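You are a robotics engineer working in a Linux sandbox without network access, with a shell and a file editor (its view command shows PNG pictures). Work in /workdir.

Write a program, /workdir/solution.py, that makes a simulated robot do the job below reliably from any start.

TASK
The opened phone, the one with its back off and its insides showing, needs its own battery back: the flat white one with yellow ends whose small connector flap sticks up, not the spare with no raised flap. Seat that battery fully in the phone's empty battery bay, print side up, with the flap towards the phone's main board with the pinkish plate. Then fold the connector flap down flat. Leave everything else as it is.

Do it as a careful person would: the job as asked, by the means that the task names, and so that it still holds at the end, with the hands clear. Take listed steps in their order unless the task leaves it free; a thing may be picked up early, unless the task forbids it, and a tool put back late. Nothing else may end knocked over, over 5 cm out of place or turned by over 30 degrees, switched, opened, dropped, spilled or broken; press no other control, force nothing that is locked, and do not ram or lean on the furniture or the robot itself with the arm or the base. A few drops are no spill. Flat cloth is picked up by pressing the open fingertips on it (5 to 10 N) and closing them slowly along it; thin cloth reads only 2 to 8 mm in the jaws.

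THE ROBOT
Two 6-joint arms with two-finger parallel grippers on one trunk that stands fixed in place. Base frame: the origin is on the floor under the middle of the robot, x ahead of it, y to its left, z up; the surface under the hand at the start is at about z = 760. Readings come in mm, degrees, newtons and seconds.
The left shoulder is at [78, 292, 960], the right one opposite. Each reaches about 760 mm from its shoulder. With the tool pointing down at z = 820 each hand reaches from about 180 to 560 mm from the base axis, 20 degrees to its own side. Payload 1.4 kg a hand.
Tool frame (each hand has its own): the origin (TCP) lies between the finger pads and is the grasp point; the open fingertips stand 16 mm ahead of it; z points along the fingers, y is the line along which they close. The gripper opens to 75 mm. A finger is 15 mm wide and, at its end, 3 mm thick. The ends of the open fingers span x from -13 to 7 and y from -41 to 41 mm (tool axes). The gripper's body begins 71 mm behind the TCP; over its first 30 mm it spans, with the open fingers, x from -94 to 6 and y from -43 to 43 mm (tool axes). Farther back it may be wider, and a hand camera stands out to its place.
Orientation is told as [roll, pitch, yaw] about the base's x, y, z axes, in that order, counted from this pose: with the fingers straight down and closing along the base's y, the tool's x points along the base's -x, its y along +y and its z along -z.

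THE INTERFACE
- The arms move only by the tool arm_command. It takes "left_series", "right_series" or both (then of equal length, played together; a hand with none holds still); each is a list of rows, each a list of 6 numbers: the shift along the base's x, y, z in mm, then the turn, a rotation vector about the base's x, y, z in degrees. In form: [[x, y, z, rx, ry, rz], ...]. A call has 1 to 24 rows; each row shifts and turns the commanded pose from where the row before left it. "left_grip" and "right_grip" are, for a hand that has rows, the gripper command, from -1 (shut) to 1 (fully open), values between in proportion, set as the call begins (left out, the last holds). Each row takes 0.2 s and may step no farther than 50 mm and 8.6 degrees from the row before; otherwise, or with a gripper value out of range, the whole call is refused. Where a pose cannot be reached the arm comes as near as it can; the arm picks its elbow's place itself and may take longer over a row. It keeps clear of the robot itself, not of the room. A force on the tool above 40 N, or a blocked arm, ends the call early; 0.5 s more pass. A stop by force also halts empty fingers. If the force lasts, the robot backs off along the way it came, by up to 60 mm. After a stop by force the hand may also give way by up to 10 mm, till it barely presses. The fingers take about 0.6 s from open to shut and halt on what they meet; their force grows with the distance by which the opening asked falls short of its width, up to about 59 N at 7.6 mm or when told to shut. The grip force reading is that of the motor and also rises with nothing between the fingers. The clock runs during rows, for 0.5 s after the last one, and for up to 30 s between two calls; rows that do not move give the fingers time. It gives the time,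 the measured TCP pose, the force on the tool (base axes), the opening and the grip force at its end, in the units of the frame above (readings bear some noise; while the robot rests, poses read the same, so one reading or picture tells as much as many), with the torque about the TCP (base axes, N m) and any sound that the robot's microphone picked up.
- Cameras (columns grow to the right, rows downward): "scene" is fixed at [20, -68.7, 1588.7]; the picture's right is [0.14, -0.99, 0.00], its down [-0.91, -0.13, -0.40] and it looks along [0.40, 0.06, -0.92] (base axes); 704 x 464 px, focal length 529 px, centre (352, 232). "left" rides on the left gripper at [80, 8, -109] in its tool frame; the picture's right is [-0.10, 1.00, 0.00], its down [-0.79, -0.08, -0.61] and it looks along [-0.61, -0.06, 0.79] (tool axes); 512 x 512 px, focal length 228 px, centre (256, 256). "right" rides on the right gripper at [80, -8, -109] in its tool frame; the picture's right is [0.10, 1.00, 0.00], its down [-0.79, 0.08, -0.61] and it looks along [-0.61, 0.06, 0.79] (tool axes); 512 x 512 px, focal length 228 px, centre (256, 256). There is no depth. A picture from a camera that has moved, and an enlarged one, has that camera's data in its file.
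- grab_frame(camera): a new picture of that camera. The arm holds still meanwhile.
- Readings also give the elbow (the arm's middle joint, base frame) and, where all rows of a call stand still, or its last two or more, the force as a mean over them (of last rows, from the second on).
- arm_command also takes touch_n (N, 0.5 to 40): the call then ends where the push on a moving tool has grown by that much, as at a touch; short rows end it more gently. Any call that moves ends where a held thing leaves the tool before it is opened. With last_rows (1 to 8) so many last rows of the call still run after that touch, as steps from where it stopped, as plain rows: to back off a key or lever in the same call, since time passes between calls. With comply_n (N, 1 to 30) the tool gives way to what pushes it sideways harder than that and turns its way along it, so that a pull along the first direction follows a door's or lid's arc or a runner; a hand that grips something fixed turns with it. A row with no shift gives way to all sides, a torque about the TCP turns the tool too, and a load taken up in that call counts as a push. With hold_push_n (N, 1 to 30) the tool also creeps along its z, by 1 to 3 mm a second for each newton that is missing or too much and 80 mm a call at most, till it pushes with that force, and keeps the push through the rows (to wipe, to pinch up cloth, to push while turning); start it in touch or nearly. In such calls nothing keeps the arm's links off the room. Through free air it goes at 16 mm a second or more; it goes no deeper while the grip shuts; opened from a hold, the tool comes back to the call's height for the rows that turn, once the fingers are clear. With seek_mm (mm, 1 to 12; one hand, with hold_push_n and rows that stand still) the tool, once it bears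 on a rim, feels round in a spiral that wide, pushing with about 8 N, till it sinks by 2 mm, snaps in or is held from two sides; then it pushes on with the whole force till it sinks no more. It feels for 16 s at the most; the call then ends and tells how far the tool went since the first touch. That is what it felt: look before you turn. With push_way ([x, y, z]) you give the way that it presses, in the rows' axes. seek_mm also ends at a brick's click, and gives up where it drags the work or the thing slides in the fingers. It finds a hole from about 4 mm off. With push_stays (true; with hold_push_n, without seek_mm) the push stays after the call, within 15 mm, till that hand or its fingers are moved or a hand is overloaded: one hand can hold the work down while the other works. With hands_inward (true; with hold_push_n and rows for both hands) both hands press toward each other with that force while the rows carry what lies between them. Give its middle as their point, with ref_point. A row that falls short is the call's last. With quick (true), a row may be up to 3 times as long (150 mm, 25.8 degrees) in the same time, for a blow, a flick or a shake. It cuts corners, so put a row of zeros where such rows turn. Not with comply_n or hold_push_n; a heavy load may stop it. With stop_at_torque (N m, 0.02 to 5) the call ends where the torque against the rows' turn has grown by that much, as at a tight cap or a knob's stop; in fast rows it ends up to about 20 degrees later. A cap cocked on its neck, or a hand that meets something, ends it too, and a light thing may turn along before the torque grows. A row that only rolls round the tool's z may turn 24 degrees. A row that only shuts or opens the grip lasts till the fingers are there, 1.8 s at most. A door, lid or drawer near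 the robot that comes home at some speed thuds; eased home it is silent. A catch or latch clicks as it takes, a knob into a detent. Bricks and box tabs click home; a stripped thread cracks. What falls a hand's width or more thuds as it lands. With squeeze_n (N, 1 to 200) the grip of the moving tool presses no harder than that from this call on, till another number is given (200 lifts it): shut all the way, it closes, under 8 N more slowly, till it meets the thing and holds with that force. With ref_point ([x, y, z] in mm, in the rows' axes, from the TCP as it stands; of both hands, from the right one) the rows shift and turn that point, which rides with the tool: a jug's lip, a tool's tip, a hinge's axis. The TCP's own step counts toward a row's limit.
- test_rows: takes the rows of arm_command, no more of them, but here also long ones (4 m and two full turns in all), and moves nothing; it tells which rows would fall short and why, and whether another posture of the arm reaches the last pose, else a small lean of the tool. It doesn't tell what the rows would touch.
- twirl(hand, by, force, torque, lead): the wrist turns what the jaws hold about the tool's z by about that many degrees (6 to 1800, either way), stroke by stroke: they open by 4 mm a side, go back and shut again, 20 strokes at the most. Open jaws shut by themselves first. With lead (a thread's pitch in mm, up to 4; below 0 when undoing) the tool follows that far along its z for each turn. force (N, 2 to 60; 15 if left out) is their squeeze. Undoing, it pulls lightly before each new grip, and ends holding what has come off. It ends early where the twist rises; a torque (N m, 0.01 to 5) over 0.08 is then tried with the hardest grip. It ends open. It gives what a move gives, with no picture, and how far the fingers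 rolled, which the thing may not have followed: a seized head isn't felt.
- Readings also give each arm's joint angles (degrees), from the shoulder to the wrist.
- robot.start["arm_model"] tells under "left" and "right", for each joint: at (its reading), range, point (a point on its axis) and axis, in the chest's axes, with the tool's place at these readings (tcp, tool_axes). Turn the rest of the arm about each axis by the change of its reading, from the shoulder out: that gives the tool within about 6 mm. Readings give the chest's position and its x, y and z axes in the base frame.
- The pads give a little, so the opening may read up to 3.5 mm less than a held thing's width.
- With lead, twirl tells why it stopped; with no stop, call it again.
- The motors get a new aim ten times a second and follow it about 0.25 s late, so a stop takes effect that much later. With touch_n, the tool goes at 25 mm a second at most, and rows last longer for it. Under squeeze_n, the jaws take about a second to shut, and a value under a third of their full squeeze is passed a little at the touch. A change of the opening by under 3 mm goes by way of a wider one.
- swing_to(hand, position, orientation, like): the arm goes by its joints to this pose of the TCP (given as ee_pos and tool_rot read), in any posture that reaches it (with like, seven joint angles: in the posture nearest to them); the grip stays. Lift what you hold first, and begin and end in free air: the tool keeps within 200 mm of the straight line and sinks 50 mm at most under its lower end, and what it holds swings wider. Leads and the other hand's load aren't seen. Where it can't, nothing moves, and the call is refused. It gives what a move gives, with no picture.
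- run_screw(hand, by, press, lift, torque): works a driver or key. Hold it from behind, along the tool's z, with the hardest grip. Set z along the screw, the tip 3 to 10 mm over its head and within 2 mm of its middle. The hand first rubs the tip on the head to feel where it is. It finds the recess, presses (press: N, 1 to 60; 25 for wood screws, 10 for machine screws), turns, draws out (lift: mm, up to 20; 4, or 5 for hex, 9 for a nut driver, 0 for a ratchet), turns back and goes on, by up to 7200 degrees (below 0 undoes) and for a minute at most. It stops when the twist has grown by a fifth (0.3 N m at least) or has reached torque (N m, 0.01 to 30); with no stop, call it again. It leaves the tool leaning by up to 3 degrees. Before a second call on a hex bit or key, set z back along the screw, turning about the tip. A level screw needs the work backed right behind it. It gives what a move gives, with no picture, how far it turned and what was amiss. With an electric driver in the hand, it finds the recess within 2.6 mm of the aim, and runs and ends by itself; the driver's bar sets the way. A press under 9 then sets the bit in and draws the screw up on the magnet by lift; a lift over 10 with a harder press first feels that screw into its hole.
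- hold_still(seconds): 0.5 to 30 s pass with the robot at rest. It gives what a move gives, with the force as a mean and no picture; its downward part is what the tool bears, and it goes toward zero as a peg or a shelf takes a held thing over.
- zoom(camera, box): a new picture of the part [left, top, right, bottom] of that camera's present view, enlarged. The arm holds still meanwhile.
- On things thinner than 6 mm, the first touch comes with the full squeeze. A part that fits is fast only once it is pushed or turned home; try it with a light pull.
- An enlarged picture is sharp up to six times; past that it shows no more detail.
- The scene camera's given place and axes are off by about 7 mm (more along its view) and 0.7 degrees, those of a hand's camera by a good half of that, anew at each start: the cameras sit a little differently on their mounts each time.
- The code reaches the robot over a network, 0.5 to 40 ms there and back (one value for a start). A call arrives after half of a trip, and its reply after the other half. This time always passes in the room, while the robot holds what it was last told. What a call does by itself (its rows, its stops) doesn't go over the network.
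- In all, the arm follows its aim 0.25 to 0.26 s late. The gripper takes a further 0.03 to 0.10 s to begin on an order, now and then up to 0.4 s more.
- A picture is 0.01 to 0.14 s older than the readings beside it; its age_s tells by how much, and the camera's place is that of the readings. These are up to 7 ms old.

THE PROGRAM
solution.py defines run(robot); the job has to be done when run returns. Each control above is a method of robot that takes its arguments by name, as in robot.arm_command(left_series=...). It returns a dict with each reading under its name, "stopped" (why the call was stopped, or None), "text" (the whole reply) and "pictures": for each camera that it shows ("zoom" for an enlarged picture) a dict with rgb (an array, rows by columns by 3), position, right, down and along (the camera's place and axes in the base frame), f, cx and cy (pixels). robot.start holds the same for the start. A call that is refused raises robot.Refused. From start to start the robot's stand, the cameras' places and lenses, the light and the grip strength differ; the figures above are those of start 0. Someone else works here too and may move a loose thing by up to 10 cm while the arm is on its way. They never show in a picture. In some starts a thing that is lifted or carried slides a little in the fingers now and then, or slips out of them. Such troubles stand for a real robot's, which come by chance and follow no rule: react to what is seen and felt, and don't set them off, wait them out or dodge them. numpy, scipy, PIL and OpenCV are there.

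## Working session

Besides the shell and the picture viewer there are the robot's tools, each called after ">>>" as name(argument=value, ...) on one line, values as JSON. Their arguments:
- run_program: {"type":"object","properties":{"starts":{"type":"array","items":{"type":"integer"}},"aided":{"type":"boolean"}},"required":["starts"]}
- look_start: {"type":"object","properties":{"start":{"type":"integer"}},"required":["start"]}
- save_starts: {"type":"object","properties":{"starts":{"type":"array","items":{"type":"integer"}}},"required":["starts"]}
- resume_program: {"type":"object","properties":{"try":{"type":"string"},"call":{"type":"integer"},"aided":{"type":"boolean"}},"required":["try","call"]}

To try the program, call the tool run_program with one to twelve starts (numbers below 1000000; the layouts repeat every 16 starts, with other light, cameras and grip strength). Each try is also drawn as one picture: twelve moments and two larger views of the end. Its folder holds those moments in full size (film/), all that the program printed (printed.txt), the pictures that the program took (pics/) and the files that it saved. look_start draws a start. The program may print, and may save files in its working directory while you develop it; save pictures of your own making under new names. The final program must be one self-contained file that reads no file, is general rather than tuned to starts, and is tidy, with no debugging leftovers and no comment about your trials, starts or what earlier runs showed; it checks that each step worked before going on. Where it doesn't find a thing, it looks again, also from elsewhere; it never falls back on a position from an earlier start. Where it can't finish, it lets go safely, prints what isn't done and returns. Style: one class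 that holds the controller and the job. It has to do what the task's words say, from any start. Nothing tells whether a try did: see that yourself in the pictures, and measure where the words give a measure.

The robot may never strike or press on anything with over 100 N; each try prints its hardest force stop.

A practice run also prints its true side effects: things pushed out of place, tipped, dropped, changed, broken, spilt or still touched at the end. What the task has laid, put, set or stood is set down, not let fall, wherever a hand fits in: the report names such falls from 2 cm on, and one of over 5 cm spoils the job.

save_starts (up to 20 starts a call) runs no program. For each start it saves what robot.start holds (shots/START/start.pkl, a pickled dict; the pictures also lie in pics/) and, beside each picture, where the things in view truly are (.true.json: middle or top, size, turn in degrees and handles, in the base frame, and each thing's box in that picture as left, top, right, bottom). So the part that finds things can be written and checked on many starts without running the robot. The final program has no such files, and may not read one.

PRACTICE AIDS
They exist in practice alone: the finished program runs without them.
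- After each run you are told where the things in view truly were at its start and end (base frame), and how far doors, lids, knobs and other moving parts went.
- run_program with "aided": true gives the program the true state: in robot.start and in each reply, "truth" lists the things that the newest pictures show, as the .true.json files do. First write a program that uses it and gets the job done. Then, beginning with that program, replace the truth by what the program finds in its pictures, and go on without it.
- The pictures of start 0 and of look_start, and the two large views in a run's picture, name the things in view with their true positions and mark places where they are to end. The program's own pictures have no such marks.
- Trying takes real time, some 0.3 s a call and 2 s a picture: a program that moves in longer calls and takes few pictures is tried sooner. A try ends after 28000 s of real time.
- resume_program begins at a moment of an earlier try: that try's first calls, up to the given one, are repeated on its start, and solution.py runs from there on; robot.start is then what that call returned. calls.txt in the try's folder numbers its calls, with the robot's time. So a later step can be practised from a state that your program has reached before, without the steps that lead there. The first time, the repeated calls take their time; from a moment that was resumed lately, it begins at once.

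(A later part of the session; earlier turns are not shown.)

View /workdir/pics/m0.png

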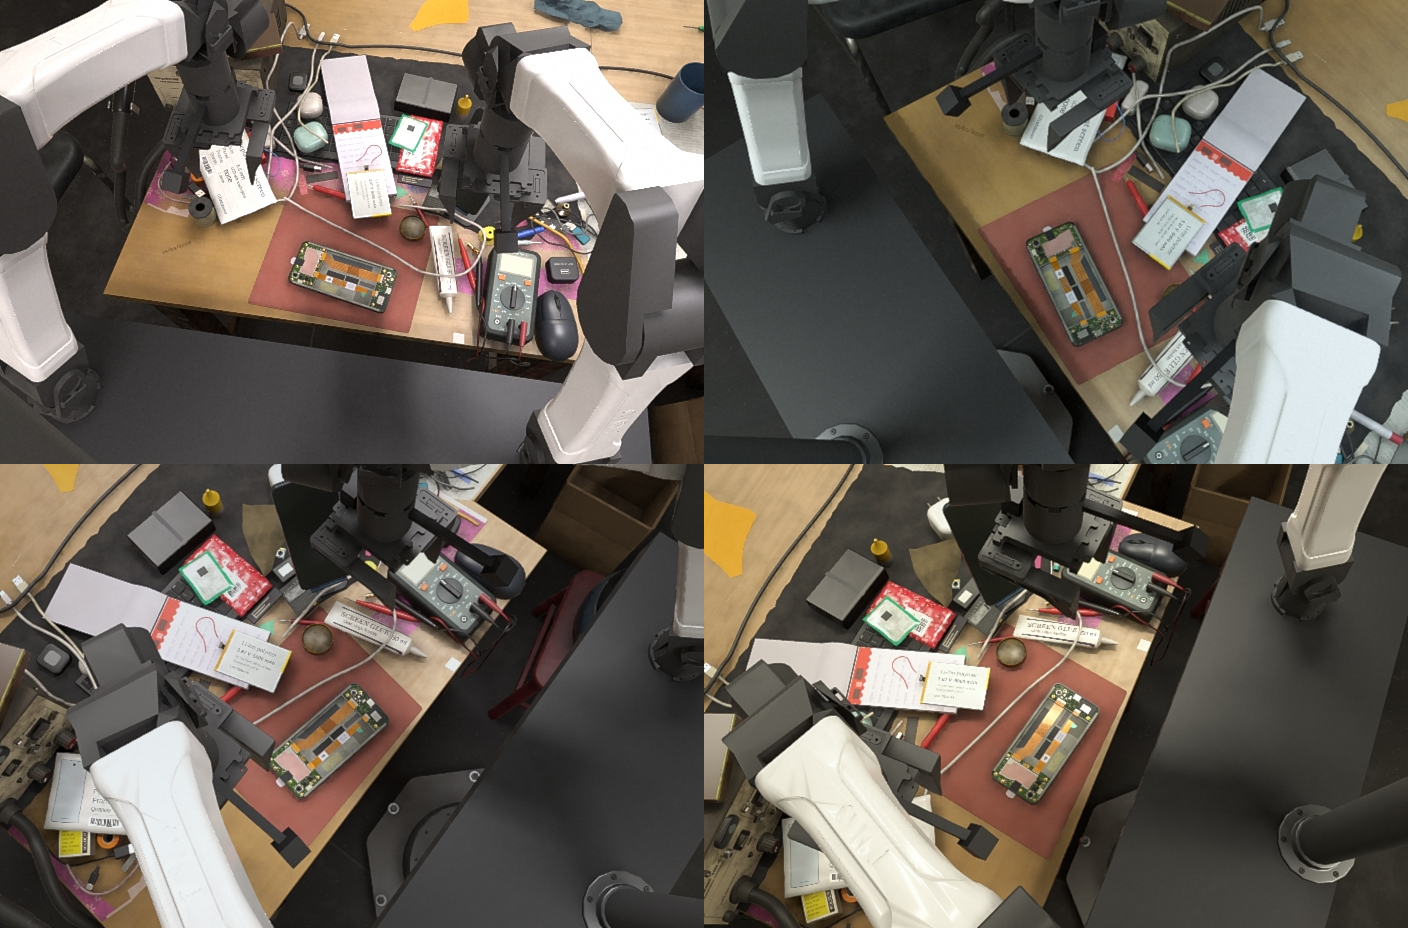

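View /workdir/pics/m1.png

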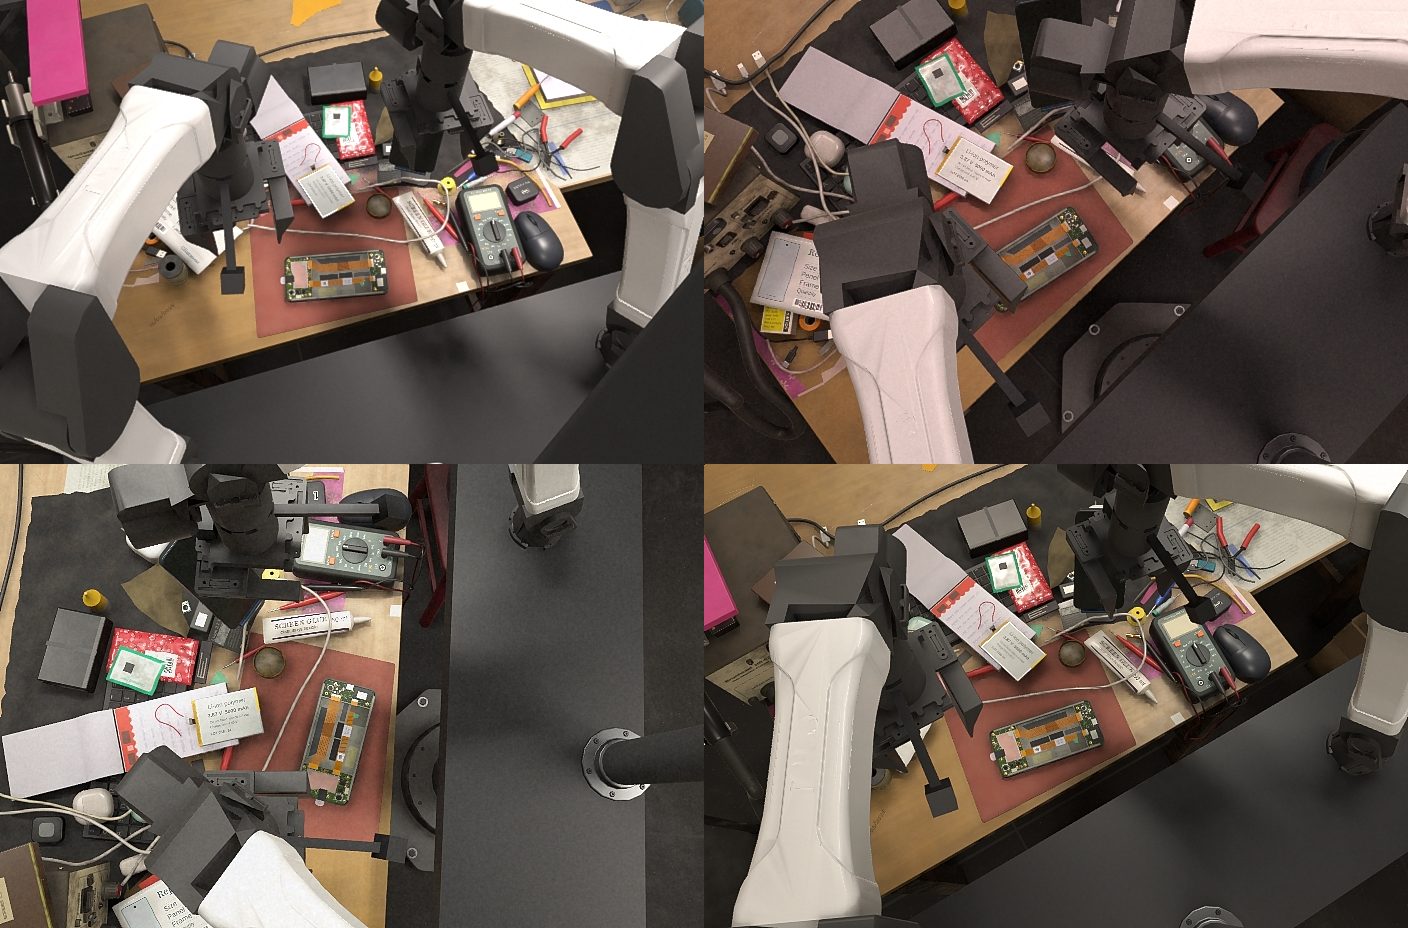

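View /workdir/pics/m2.png

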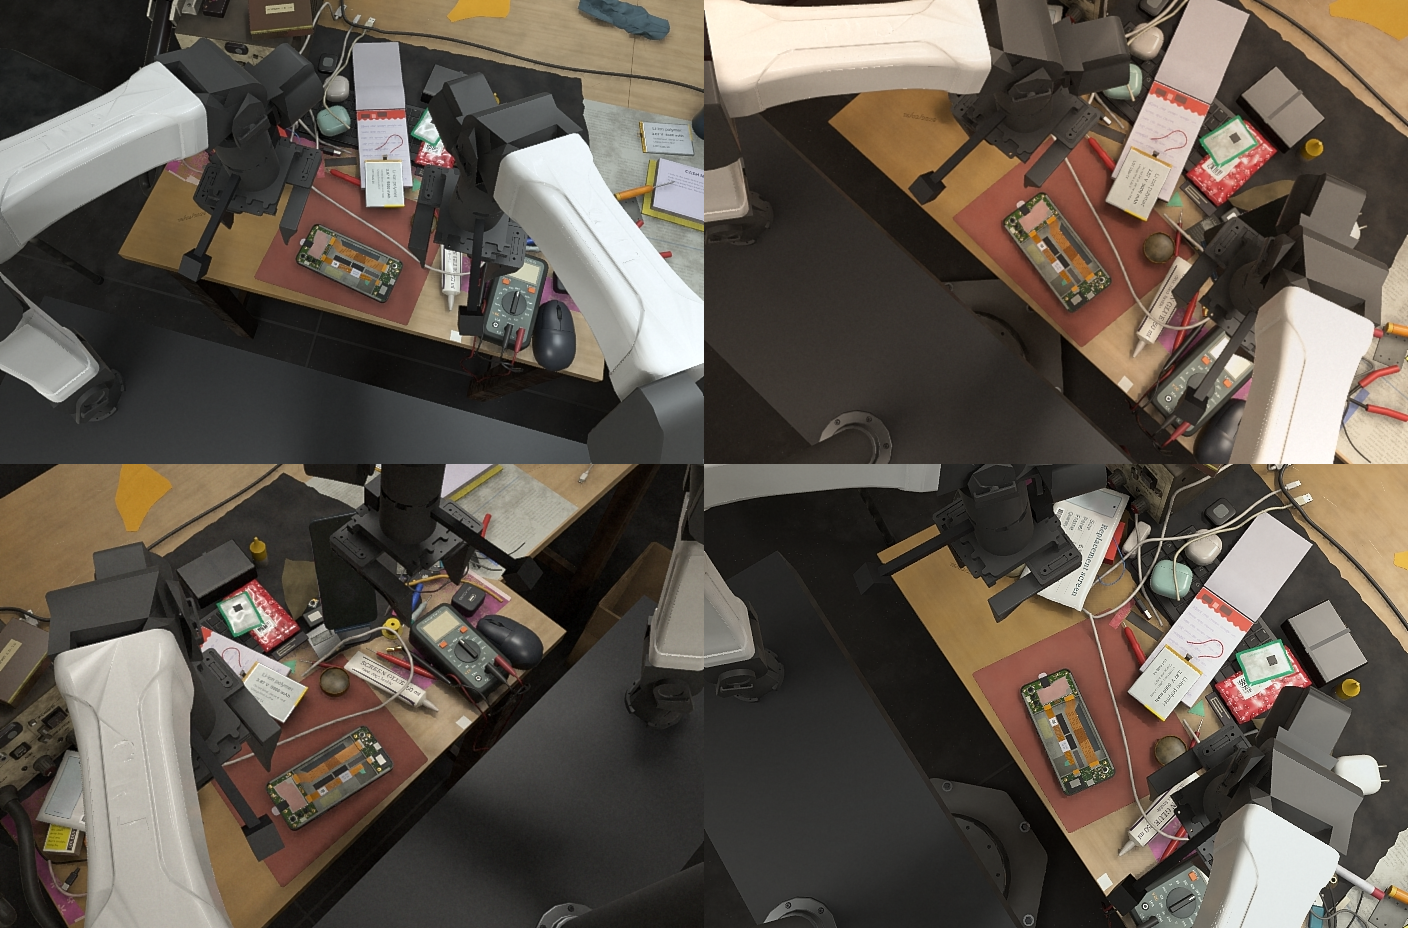

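View /workdir/pics/m3.png

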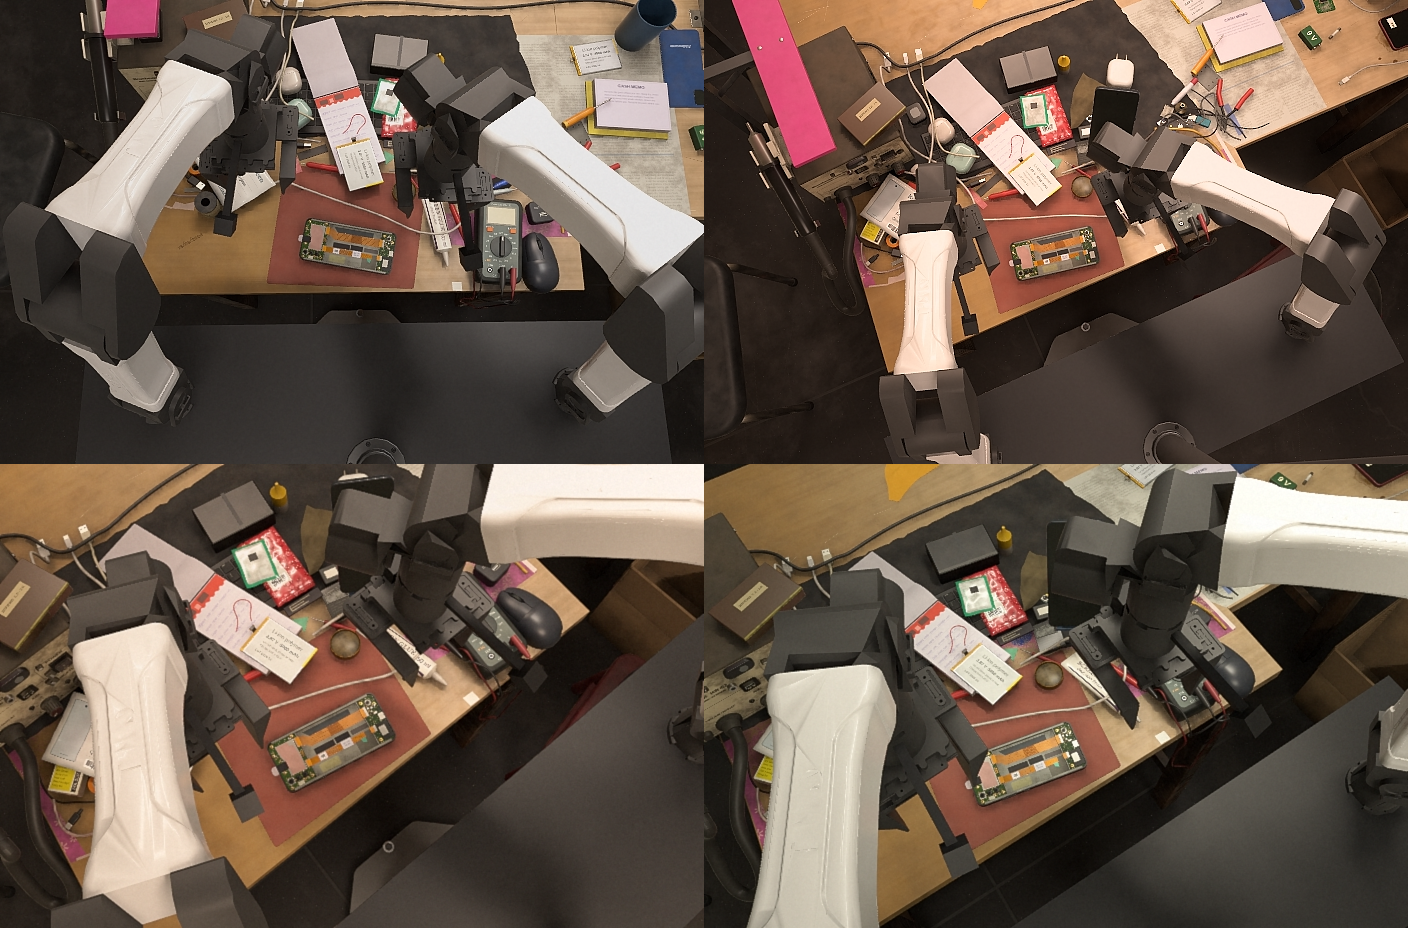

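```bash
cd /workdir; ls; pip list 2>/dev/null
```

```text
m.py
pics
runs
shots
start0
```

```bash
cd /workdir; mkdir -p dev; cat > dev/base.py <<'E'
import numpy as np, cv2, pickle, time
from scipy.spatial.transform import Rotation as Rot
R0=np.diag([-1.,1.,-1.])
def rpy2R(rpy): return Rot.from_euler('xyz',rpy,degrees=True).as_matrix()@R0
def R2rpy(R): return Rot.from_matrix(R@R0).as_euler('xyz',degrees=True)
def proj(p,X):
    d=np.asarray(X,float)-np.asarray(p['position'])
    z=d@np.asarray(p['along'])
    return np.stack([p['cx']+p['f']*(d@np.asarray(p['right']))/z,p['cy']+p['f']*(d@np.asarray(p['down']))/z],-1)
class B:
    def __init__(s,robot):
        s.r=robot; s.last=robot.start
        s.cmd={h:s.pose(h) for h in('left','right')}
    def pose(s,h): return np.array(s.last[h+'_ee_pos'],float),rpy2R(s.last[h+'_tool_rot'])
    def show(s,h,tag=''):
        l=s.last
        print(tag,'t',l['clock'],'cmd',s.cmd[h][0].round(1),R2rpy(s.cmd[h][1]).round(1),'pos',l[h+'_ee_pos'],l[h+'_tool_rot'],'F',l[h+'_ft_force'],l[h+'_ft_torque'],'gap',l[h+'_finger_gap'],l[h+'_finger_force'],'J',l[h+'_joint angles'],l['stopped'])
    def go(s,h,p,rpy=None,step=25,astep=6,still=0,grip=None,**k):
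        p0,Ra=s.cmd[h]; p=np.array(p,float)
        Rb=Ra if rpy is None else rpy2R(rpy)
        rv=Rot.from_matrix(Rb@Ra.T).as_rotvec(degrees=True)
        n=int(max(1,np.ceil(np.linalg.norm(p-p0)/step),np.ceil(np.linalg.norm(rv)/astep)))
        rows=[list(map(float,np.r_[(p-p0)/n,rv/n]))]*n+[[0.]*6]*still
        if grip is not None: k[h+'_grip']=grip
        while rows:
            s.last=s.r.arm_command(**{h+'_series':rows[:24]},**k); rows=rows[24:]
            if s.last['stopped']: break
        s.cmd[h]=(p,Rb); s.show(h)
        return s.last
    def zoomat(s,cam,X,half):
        p=s.r.grab_frame(camera=cam)['pictures'][cam]
        u,v=proj(p,X); H,W=p['rgb'].shape[:2]
        u=np.clip(u,half,W-half); v=np.clip(v,half,H-half)
        r=s.r.zoom(camera=cam,box=[int(u-half),int(v-half),int(u-half)+2*half,int(v-half)+2*half])
        z=r['pictures']['zoom']; print('zoom',cam,z['rgb'].shape,z['f'],z['cx'],z['cy'],int(u-half),int(v-half),half)
        return z
E
cat > dev/e1.py <<'E'
def run(robot):
    import os; print(os.getcwd(), os.listdir('.'))
    b=B(robot)
    print([ (t['name']) for t in robot.start['truth']])
    bat=np.array([450,-37,784.]); ph=np.array([300,-13,770.])
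    b.zoomat('scene',bat,45); b.zoomat('scene',ph,60)
    r=b.go('right',[330,-120,1000]); print(r['text']); print(r.keys(), r['pictures'].keys())
    b.go('right',[400,-40,960],[0,0,15])
    b.go('right',[500,-15,880],[0,0,15])
    b.zoomat('right',bat,70)
    b.go('right',[500,-15,830],[0,0,15])
    b.zoomat('right',bat,90)
    b.zoomat('right',[490,-26,786],40)
    b.go('right',[400,-50,830],[0,0,15])
    b.zoomat('right',bat,70)
    b.go('right',[310,40,860],[0,0,79])
    b.zoomat('right',ph,120)
    b.go('right',[310,40,810],[0,0,79])
    b.zoomat('right',ph,100)
    b.zoomat('right',ph+[8,42,0],64)
    b.zoomat('right',ph-[8,42,0],64)
    for i in range(3): b.go('right',[310,40,810],[0,0,79])
    r=robot.grab_frame(camera='right'); print(r['text']); print(r['truth'])
E
cat dev/base.py dev/e1.py > solution.py
```

```text
(no output)
```

>>> run_program(starts=[0], aided=true)

```text
start 0: the program ran to its end; ended at 13 s after 31 calls; force stops 0; side effects: none; picture: runs/003_start0/film.png
truly, at the start (base frame, mm): opened phone middle [300.0, -13.0, 766.0], turned -101.0 degrees; battery connector middle [493.0, -25.0, 788.0], turned to 40.0 degrees (shut 0.0, open 70.0); dark blue phone middle [453.0, -192.0, 903.0], turned -120.0 degrees; multimeter hold button middle [321.0, -258.0, 799.0], slid to -0.0 (shut 0.0, open 2.0); phone stand middle [456.0, -194.0, 835.0], turned -120.0 degrees; multimeter dial middle [291.0, -275.0, 801.0], turned to 0.0 degrees (shut 0.0, open 225.0); black test probe middle [334.0, -229.0, 769.0], turned 179.0 degrees; screen glue tube middle [338.0, -175.0, 771.0], turned -171.0 degrees; red test probe middle [354.0, -208.0, 766.0], turned -160.0 degrees; multimeter light button middle [318.0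, -297.0, 799.0], slid to -0.0 (shut 0.0, open 2.0); brass nozzle middle [378.0, -218.0, 766.0], turned -134.0 degrees; solder reel middle [375.0, 233.0, 778.0], turned -90.0 degrees; glue tube cap middle [273.0, -186.0, 772.0], turned -171.0 degrees; multimeter middle [297.0, -276.0, 787.0], turned -95.0 degrees; yellow jumper wire spool middle [405.0, -242.0, 769.0], turned -90.0 degrees; sleeved phone display middle [464.0, 207.0, 782.0], turned -147.0 degrees
truly, at the end (base frame, mm): opened phone middle [300.0, -13.0, 766.0], turned -101.0 degrees; battery connector middle [493.0, -25.0, 788.0], turned to 40.0 degrees (shut 0.0, open 70.0); opened phone volume button middle [270.0, 31.0, 766.0], slid to -0.0 (shut 0.0, open 1.0); screen film middle [301.0, -8.0, 762.0], turned -101.0 degrees; red rubber work mat middle [339.0, -15.0, 761.0], turned -90.0 degrees; solder reel middle [375.0, 233.0, 778.0], turned -90.0 degrees; sleeved phone display middle [464.0, 207.0, 782.0], turned -147.0 degrees; thin blue wire middle [492.0, 147.0, 773.0]; black USB plug middle [421.0, 263.0, 765.0], turned 55.0 degrees; steel shim middle [407.0, 267.0, 761.0], turned -89.0 degrees; looped white cable middle [383.0, -106.0, 770.0]; red tape liner middle [465.0, 84.0, 762.0], turned -160.0 degrees; heat tape roll middle [447.0, 261.0, 766.0], turned -90.0 degrees; red spares box middle [506.0, 186.0, 769.0], turned -142.0 degrees; cut-off black USB plug middle [489.0, 73.0, 768.0], turned 89.0 degrees; screen glue tube middle [338.0, -175.0, 771.0], turned -171.0 degrees
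truly, parts that move: battery connector turns from 0 (shut) to 70 (open) degrees: 40 at the start, 40 to 40 on the way, 40 at the end; multimeter hold button slides from 0 (shut) to 2 (open) mm: -0 at the start, -0 to -0 on the way, -0 at the end; multimeter dial turns from 0 (shut) to 225 (open) degrees: 0 at the start, 0 to 0 on the way, 0 at the end; multimeter light button slides from 0 (shut) to 2 (open) mm: -0 at the start, -0 to -0 on the way, -0 at the end; opened phone volume button slides from 0 (shut) to 1 (open) mm: -0 at the start, -0 to -0 on the way, -0 at the end; dark blue phone power button slides from 0 (shut) to 1 (open) mm: -0 at the start, -0 to -0 on the way, -0 at the end; opened phone power button slides from 0 (shut) to 1 (open) mm: -0 at the start, -0 to -0 on the way, -0 at the end
phone', 'centre': [300.0, -13.0, 766.0], 'size': [164.0, 76.0, 8.0], 'yaw': -101.0, 'tilt': 0, 'foot_top_z': [762.0, 770.0]}, {'name': 'battery connector', 'centre': [493.0, -25.0, 788.0], 'handles': [[494.0, -25.0, 789.0]], 'moves': 'turns', 'axis': [0.27, -0.96, -0.03], 'pivot': [490.0, -26.0, 784.0], 'now': 40.0, 'shut_open': [0.0, 70.0]}, {'name': 'opened phone volume button', 'centre': [270.0, 31.0, 766.0], 'handles': [[269.0, 31.0, 766.0]], 'moves': 'slides', 'axis': [0.98, -0.19, 0.0], 'now': -0.0, 'shut_open': [0.0, 1.0]}, {'name': 'screen film', 'centre': [301.0, -8.0, 762.0], 'size': [168.0, 70.0, 0.0], 'yaw': -101.0, 'tilt': 0, 'foot_top_z': [762.0, 763.0]}, {'name': 'red rubber work mat', 'centre': [339.0, -15.0, 761.0], 'size': [289.0, 230.0, 2.0], 'yaw': -90.0, 'tilt': 0, 'foot_top_z': [760.0, 762.0]}, {'name': 'solder reel', 'centre': [375.0, 233.0, 778.0], 'size': [39.0, 37.0, 37.0], 'yaw': -90.0, 'tilt': 0, 'foot_top_z': [760.0, 797.0]}, {'name':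 'sleeved phone display', 'centre': [464.0, 207.0, 782.0], 'size': [190.0, 98.0, 8.0], 'yaw': -147.0, 'tilt': 2, 'foot_top_z': [774.0, 789.0]}, {'name': 'thin blue wire', 'centre': [492.0, 147.0, 773.0], 'corners': [[517.0, 189.0, 779.0], [517.0, 189.0, 779.0], [460.0, 144.0, 785.0], [482.0, 128.0, 761.0]], 'top_z': 785.0}, {'name': 'black USB plug', 'centre': [421.0, 263.0, 765.0], 'size': [39.0, 15.0, 8.0], 'yaw': 55.0, 'tilt': 13, 'foot_top_z': [760.0, 771.0]}, {'name': 'steel shim', 'centre': [407.0, 267.0, 761.0], 'size': [31.0, 8.0, 3.0], 'yaw': -89.0, 'tilt': 0, 'foot_top_z': [760.0, 763.0]}, {'name': 'glue tube cap', 'centre': [273.0, -186.0, 772.0], 'size': [26.0, 11.0, 11.0], 'yaw': -171.0, 'tilt': 5, 'foot_top_z': [766.0, 777.0]}, {'name': 'looped white cable', 'centre': [383.0, -106.0, 770.0], 'corners': [[420.0, 104.0, 779.0], [420.0, 104.0, 779.0], [324.0, -195.0, 778.0], [404.0, -231.0, 780.0]], 'top_z': 780.0}, {'name': 'red tape liner', 'centre': [465.0, 84.0, 762.0], 'size': [57.0, 13.0, 1.0], 'yaw': -160.0, 'tilt': 5, 'foot_top_z': [760.0, 764.0]}, {'name': 'heat tape roll', 'centre': [447.0, 261.0, 766.0], 'size': [28.0, 27.0, 12.0], 'yaw': -90.0, 'tilt': 0, 'foot_top_z': [760.0, 772.0]}, {'name': 'red spares box', 'centre': [506.0, 186.0, 769.0], 'size': [62.0, 40.0, 18.0], 'yaw': -142.0, 'tilt': 0, 'foot_top_z': [760.0, 778.0]}, {'name': 'cut-off black USB plug', 'centre': [489.0, 73.0, 768.0], 'size': [39.0, 15.0, 8.0], 'yaw': 89.0, 'tilt': 90, 'foot_top_z': [759.0, 776.0]}]
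```

```bash
cd /workdir/runs/003_start0; cut -c1-330 printed.txt | head -70; ls . pics; cat calls.txt | cut -c1-150 | head -12
```

```text
/workdir/runs/003_start0 ['.link', 'solution.py', 'printed.txt', 'pics']
['opened phone', 'battery connector', 'dark blue phone', 'multimeter hold button', 'phone stand', 'multimeter dial', 'black test probe', 'screen glue tube', 'red test probe', 'multimeter light button', 'brass nozzle', 'solder reel', 'glue tube cap', 'multimeter', 'yellow jumper wire spool', 'sleeved phone display']
zoom scene (464, 704, 3) 2725.5 269.5 448.5 323 145 45
zoom scene (464, 704, 3) 2044.2 394.5 73.5 281 213 60
 t 1.4 cmd [ 330. -120. 1000.] [ 0.5 -0.1  0. ] pos [329.2, -121.1, 1000.0] [0.8, -0.3, 0.1] F [-5.9, -2.9, -3.9] [0.08, -0.03, 0.05] gap 75.1 0.1 J [29.5, 19.4, 0.0, 77.2, 82.8, 89.4, 29.3] None
clock: 1.4
left_ee_pos: [364.2, 155.3, 941.3]
left_tool_rot: [0.2, -0.6, -0.2]
left_ft_force: [0.2, 0.4, 0.7]
left_ft_torque: [-0.01, -0.02, 0.0]
left_finger_gap: 75.1
left_finger_force: 0.0
left_joint angles: [22.8, 23.1, 0.0, 85.4, 71.0, 90.4, 22.6]
left_elbow: [174.0, 252.1, 1203.0]
right_ee_pos: [329.2, -121.1, 1000.0]
right_tool_rot: [0.8, -0.3, 0.1]
right_ft_force: [-5.9, -2.9, -3.9]
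right_ft_torque: [0.08, -0.03, 0.05]
right_finger_gap: 75.1
right_finger_force: 0.1
right_joint angles: [29.5, 19.4, 0.0, 77.2, 82.8, 89.4, 29.3]
right_elbow: [154.0, -247.1, 1208.8]
right joints allow a turn about the tool's z of: [90.0, -150.0]
chest position: [-0.1, -0.1, 959.9]
chest axes: [[1.0, 0.0, 0.0], [0.0, 1.0, 0.0], [0.0, 0.0, 1.0]]
dict_keys(['stopped', 'text', 'clock', 'left_ee_pos', 'left_tool_rot', 'left_ft_force', 'left_ft_torque', 'left_finger_gap', 'left_finger_force', 'left_joint angles', 'left_elbow', 'right_ee_pos', 'right_tool_rot', 'right_ft_force', 'right_ft_torque', 'right_finger_gap', 'right_finger_force', 'right_joint angles', 'right_elbow',
 t 2.9 cmd [400. -40. 960.] [ 0.  0. 15.] pos [391.2, -53.8, 968.5] [1.2, -2.1, 11.6] F [1.9, 0.6, 0.4] [0.1, -0.14, -0.07] gap 75.1 0.1 J [34.2, 42.0, 0.0, 49.4, 86.2, 89.7, 22.6] None
 t 3.9 cmd [500. -15. 880.] [ 0.  0. 15.] pos [415.3, -43.2, 946.3] [1.5, -3.0, 12.0] F [-8.3, -4.6, -2.5] [0.18, -0.19, -0.01] gap 75.1 0.0 J [33.6, 48.8, 0.0, 42.4, 85.5, 89.7, 21.6] None
zoom right (512, 512, 3) 835.6 274.3 504.7 181 118 70
 t 4.8 cmd [500. -15. 830.] [ 0.  0. 15.] pos [406.6, -49.4, 886.9] [0.1, 0.5, 12.0] F [9.1, 6.5, 1.0] [-0.02, 0.05, -0.06] gap 75.1 0.0 J [33.6, 48.6, 0.0, 56.9, 74.9, 89.7, 21.6] None
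zoom right (512, 512, 3) 649.9 256.0 335.6 166 138 90
zoom right (512, 512, 3) 1462.4 262.4 236.8 215 219 40
 t 6.4 cmd [400. -50. 830.] [ 0.  0. 15.] pos [310.5, -86.4, 892.6] [0.3, 0.0, 12.1] F [4.6, 3.6, 0.7] [-0.01, 0.1, 0.05] gap 75.1 0.2 J [37.1, 23.6, 0.0, 96.1, 60.2, 89.7, 24.9] None
zoom right (512, 512, 3) 835.6 241.4 131.7 190 220 70
 t 9.3 cmd [310.  40. 860.] [ 0.  0. 79.] pos [218.8, 3.1, 924.6] [0.3, -1.0, 75.6] F [1.2, 2.0, 0.3] [-0.04, 0.03, -0.06] gap 75.1 0.0 J [63.6, 25.0, 0.0, 86.5, 67.7, 89.5, -12.0] None
zoom right (512, 512, 3) 487.5 413.9 450.1 62 45 120
 t 10.3 cmd [310.  40. 810.] [ 0.  0. 79.] pos [218.9, 4.8, 878.5] [0.3, -1.5, 75.7] F [0.6, 0.8, 1.8] [-0.05, 0.04, -0.03] gap 75.1 0.1 J [63.7, 27.0, 0.0, 94.1, 57.5, 89.4, -12.0] None
zoom right (512, 512, 3) 584.9 476.2 458.2 70 77 100
zoom right (512, 512, 3) 914.0 568.0 412.0 114 153 64
zoom right (512, 512, 3) 914.0 644.0 772.0 95 63 64
 t 11.1 cmd [310.  40. 810.] [ 0.  0. 79.] pos [218.7, 4.9, 878.4] [0.3, -1.5, 75.7] F [0.3, 0.1, 1.7] [-0.03, 0.0, -0.04] gap 75.1 0.1 J [63.7, 27.1, 0.0, 94.1, 57.4, 89.4, -12.0] None
 t 11.8 cmd [310.  40. 810.] [ 0.  0. 79.] pos [218.7, 4.9, 878.3] [0.3, -1.5, 75.7] F [-0.2, 0.5, 1.9] [-0.01, 0.02, -0.04] gap 75.1 0.0 J [63.7, 27.1, 0.0, 94.1, 57.4, 89.4, -12.0] None
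 t 12.5 cmd [310.  40. 810.] [ 0.  0. 79.] pos [218.6, 4.8, 878.3] [0.3, -1.5, 75.7] F [0.5, 0.2, 1.7] [-0.03, 0.0, -0.01] gap 75.1 0.0 J [63.7, 27.1, 0.0, 94.1, 57.4, 89.4, -12.0] None
taken
[{'name': 'opened phone', 'centre': [300.0, -13.0, 766.0], 'size': [164.0, 76.0, 8.0], 'yaw': -101.0, 'tilt': 0, 'foot_top_z': [762.0, 770.0]}, {'name': 'battery connector', 'centre': [493.0, -25.0, 788.0], 'handles': [[494.0, -25.0, 789.0]], 'moves': 'turns', 'axis': [0.27, -0.96, -0.03], 'pivot': [490.0, -26.0, 784.0], 'now': 
.:
calls.txt
film
film.png
pics
printed.txt
solution.py

pics:
000_left.json
000_left.png
000_right.json
000_right.png
000_scene.json
000_scene.png
001_scene.json
001_scene.png
002_zoom.json
002_zoom.png
003_scene.json
003_scene.png
004_zoom.json
004_zoom.png
008_right.json
008_right.png
009_zoom.json
009_zoom.png
011_right.json
011_right.png
012_zoom.json
012_zoom.png
013_right.json
013_right.png
014_zoom.json
014_zoom.png
017_right.json
017_right.png
018_zoom.json
018_zoom.png
020_right.json
020_right.png
021_zoom.json
021_zoom.png
023_right.json
023_right.png
024_zoom.json
024_zoom.png
025_right.json
025_right.png
026_zoom.json
026_zoom.png
027_right.json
027_right.png
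028_zoom.json
028_zoom.png
033_right.json
033_right.png
1 0.1 s grab_frame
2 0.1 s zoom
3 0.1 s grab_frame
4 0.1 s zoom
5 1.4 s arm_command
6 2.9 s arm_command
7 3.9 s arm_command
8 3.9 s grab_frame
9 3.9 s zoom
10 4.8 s arm_command
11 4.8 s grab_frame
12 4.8 s zoom
```

View /workdir/runs/003_start0/film.png

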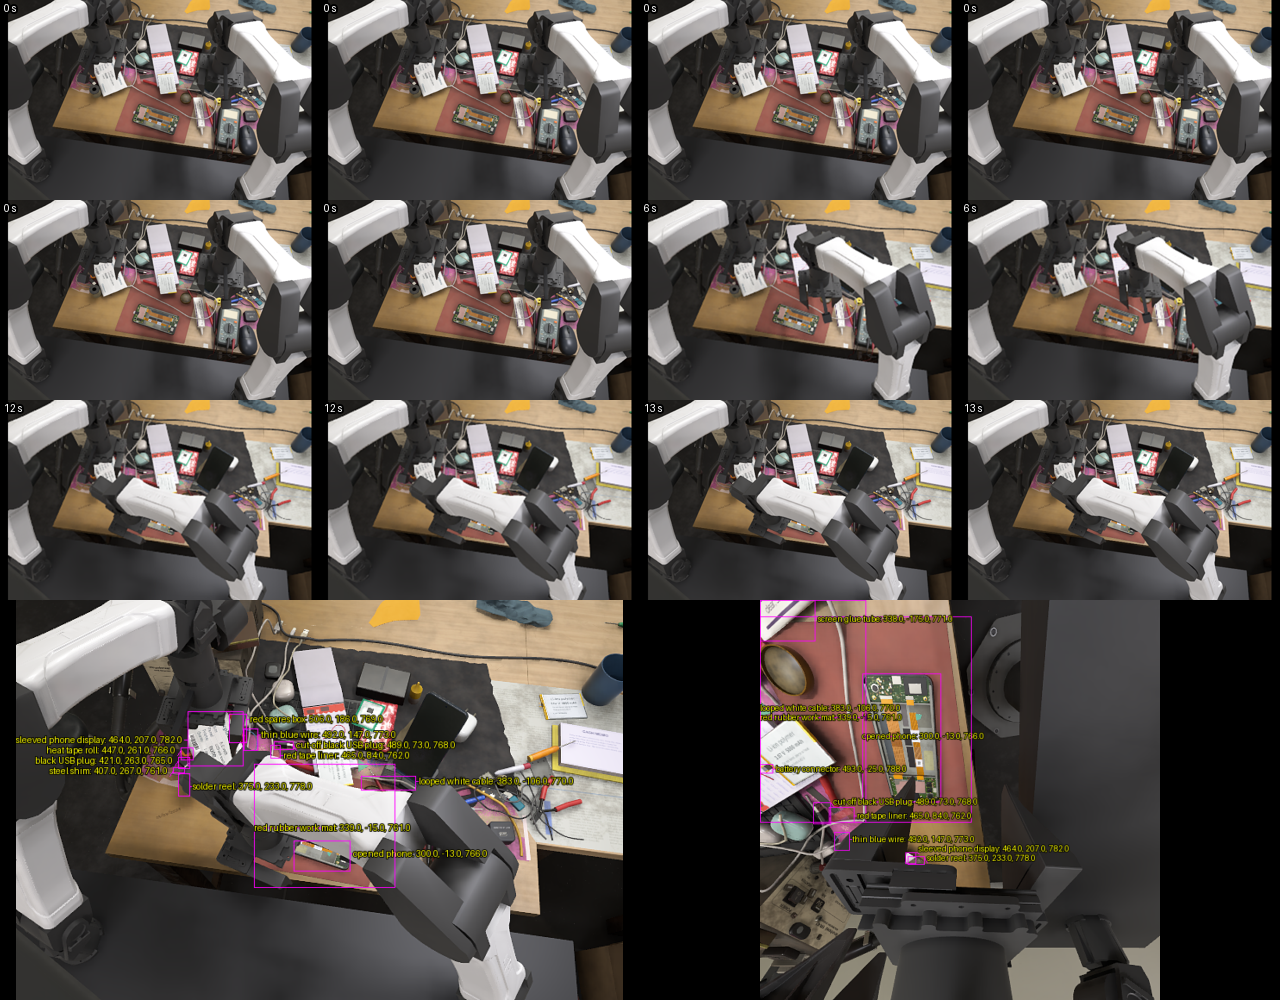

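```bash
cd /workdir; cat > mont.py <<'E'
import sys
from PIL import Image,ImageDraw
out=sys.argv[1]; cols=int(sys.argv[2]); fs=sys.argv[3:]
sc=1.
if fs[0].startswith('x'): sc=float(fs[0][1:]); fs=fs[1:]
ims=[Image.open(f).convert('RGB') for f in fs]
ims=[i.resize((int(i.width*sc),int(i.height*sc)),Image.LANCZOS) for i in ims]
w=max(i.width for i in ims);h=max(i.height for i in ims)
M=Image.new('RGB',(w*cols,h*((len(ims)+cols-1)//cols)))
for k,i in enumerate(ims):
    ImageDraw.Draw(i).text((3,3),fs[k].replace('runs/','').replace('pics/',''),fill=(0,255,255))
    M.paste(i,((k%cols)*w,(k//cols)*h))
M.save(out)
E
R=runs/003_start0/pics; python3 mont.py pics/a.png 2 $R/002_zoom.png $R/004_zoom.png; python3 mont.py pics/b.png 3 $R/011_right.png $R/012_zoom.png $R/014_zoom.png $R/024_zoom.png $R/026_zoom.png $R/028_zoom.png
```

```text
(no output)
```

View /workdir/pics/a.png

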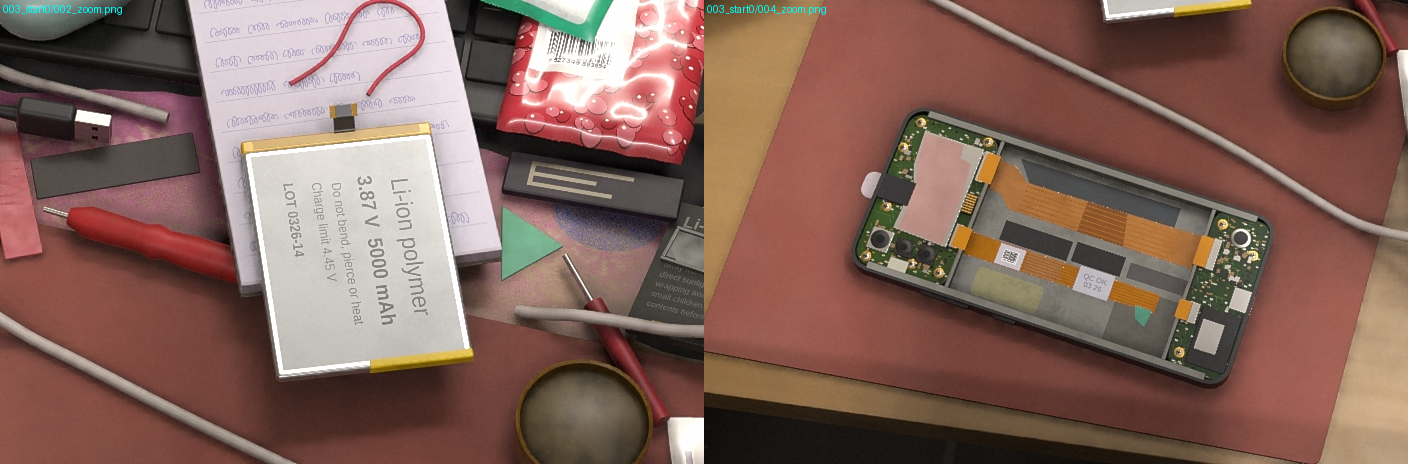

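View /workdir/pics/b.png

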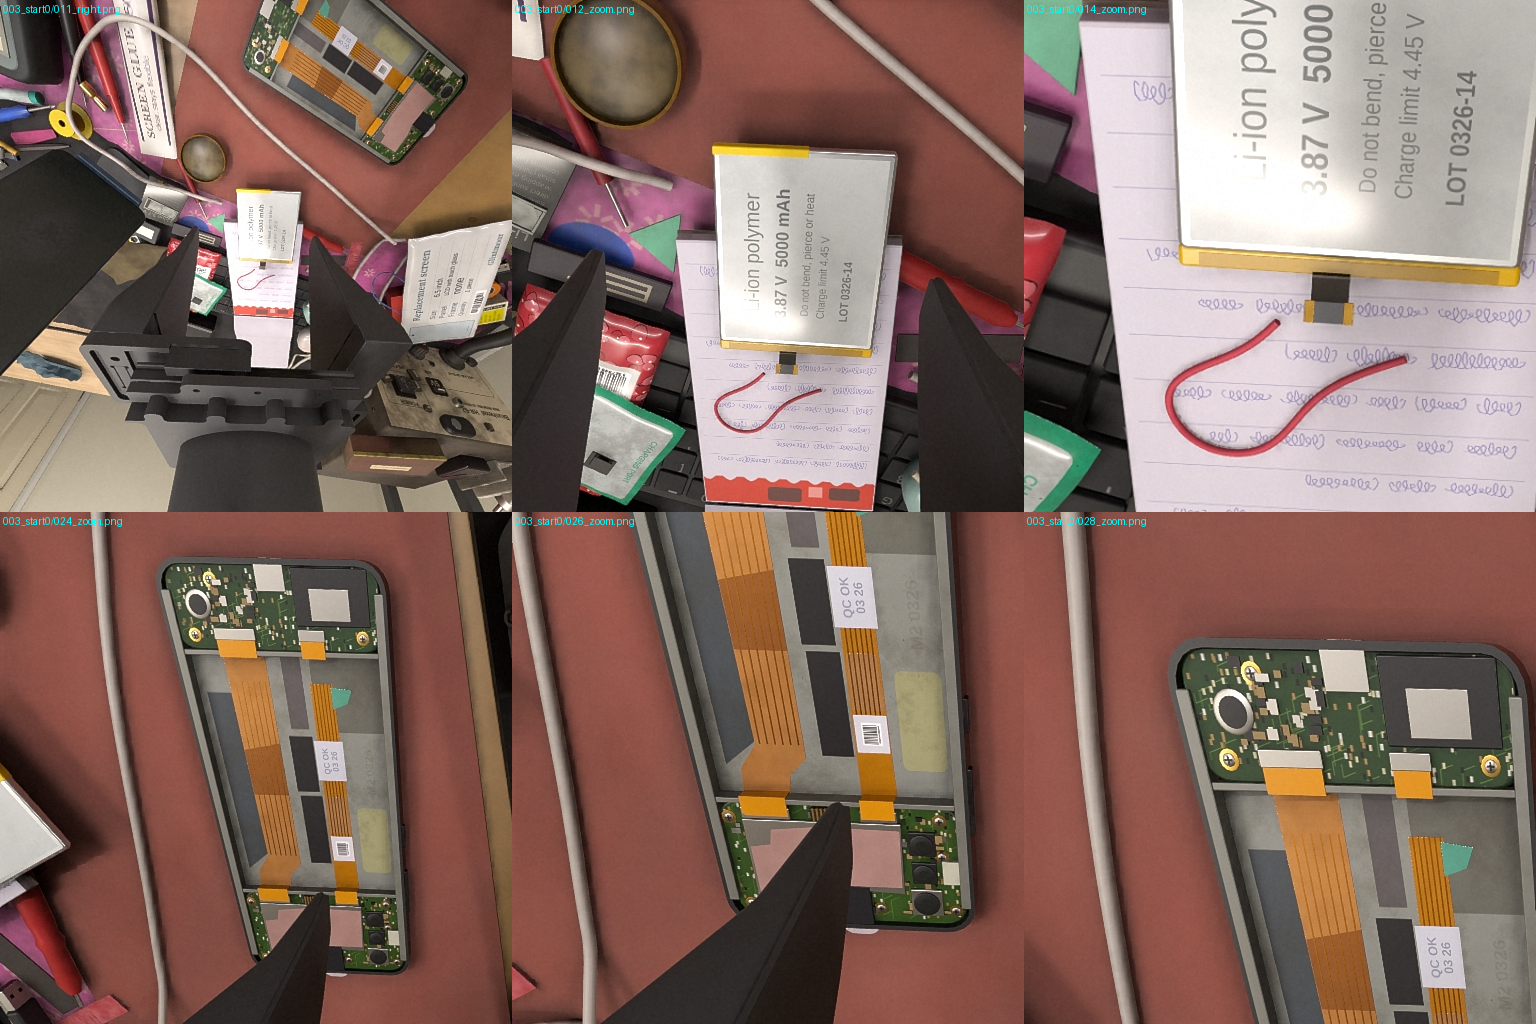

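```bash
cd /workdir; cat > dev/u.py <<'E'
import json,numpy as np,cv2
from PIL import Image
from scipy.spatial.transform import Rotation as Rot
def load(f):
    f=f.replace('.png','')
    p=json.load(open(f+'.json')); p['rgb']=np.array(Image.open(f+'.png').convert('RGB')); return p
def proj(p,X):
    d=np.asarray(X,float)-np.asarray(p['position'])
    z=d@np.asarray(p['along'])
    return np.stack([p['cx']+p['f']*(d@np.asarray(p['right']))/z,p['cy']+p['f']*(d@np.asarray(p['down']))/z],-1)
def ortho(p,c,yaw,w,h,s,grid=True):
    a=np.radians(yaw); ex=np.array([np.cos(a),np.sin(a),0]); ey=np.array([-np.sin(a),np.cos(a),0])
    u=(np.arange(int(w*s))+.5)/s-w/2; v=h/2-(np.arange(int(h*s))+.5)/s
    X=np.array(c)+u[None,:,None]*ex+v[:,None,None]*ey
    m=(proj(p,X)-.5).astype(np.float32)
    im=cv2.remap(p['rgb'],m[...,0],m[...,1],cv2.INTER_CUBIC)
    if grid: ticks(im,w,h,s)
    return im
def ticks(im,w,h,s,x0=0,y0=0,st=10):
    for x in range(-200,201,st):
        for y in range(-200,201,st):
            cv2.drawMarker(im,(int((x-x0+w/2)*s),int((h/2-y+y0)*s)),(0,255,255),cv2.MARKER_CROSS,5)
        cv2.putText(im,str(x),(int((x-x0+w/2)*s)-8,10),0,.35,(0,255,255))
        cv2.putText(im,str(x),(0,int((h/2-x+y0)*s)+3),0,.35,(0,255,255))
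def save(f,im): Image.fromarray(im).save(f)
E
python3 -c "
import sys; sys.path.insert(0,'dev')
from u import *
print(cv2.__version__, hasattr(cv2,'SIFT_create'))
R='runs/003_start0/pics/'
a=ortho(load(R+'002_zoom'),[450,-37,784],15.7,180,90,7)
b=ortho(load(R+'004_zoom'),[300,-13,770],79,180,100,7)
save('pics/a.png',np.vstack([a,b]))
"
```

```text
4.12.0 True
```

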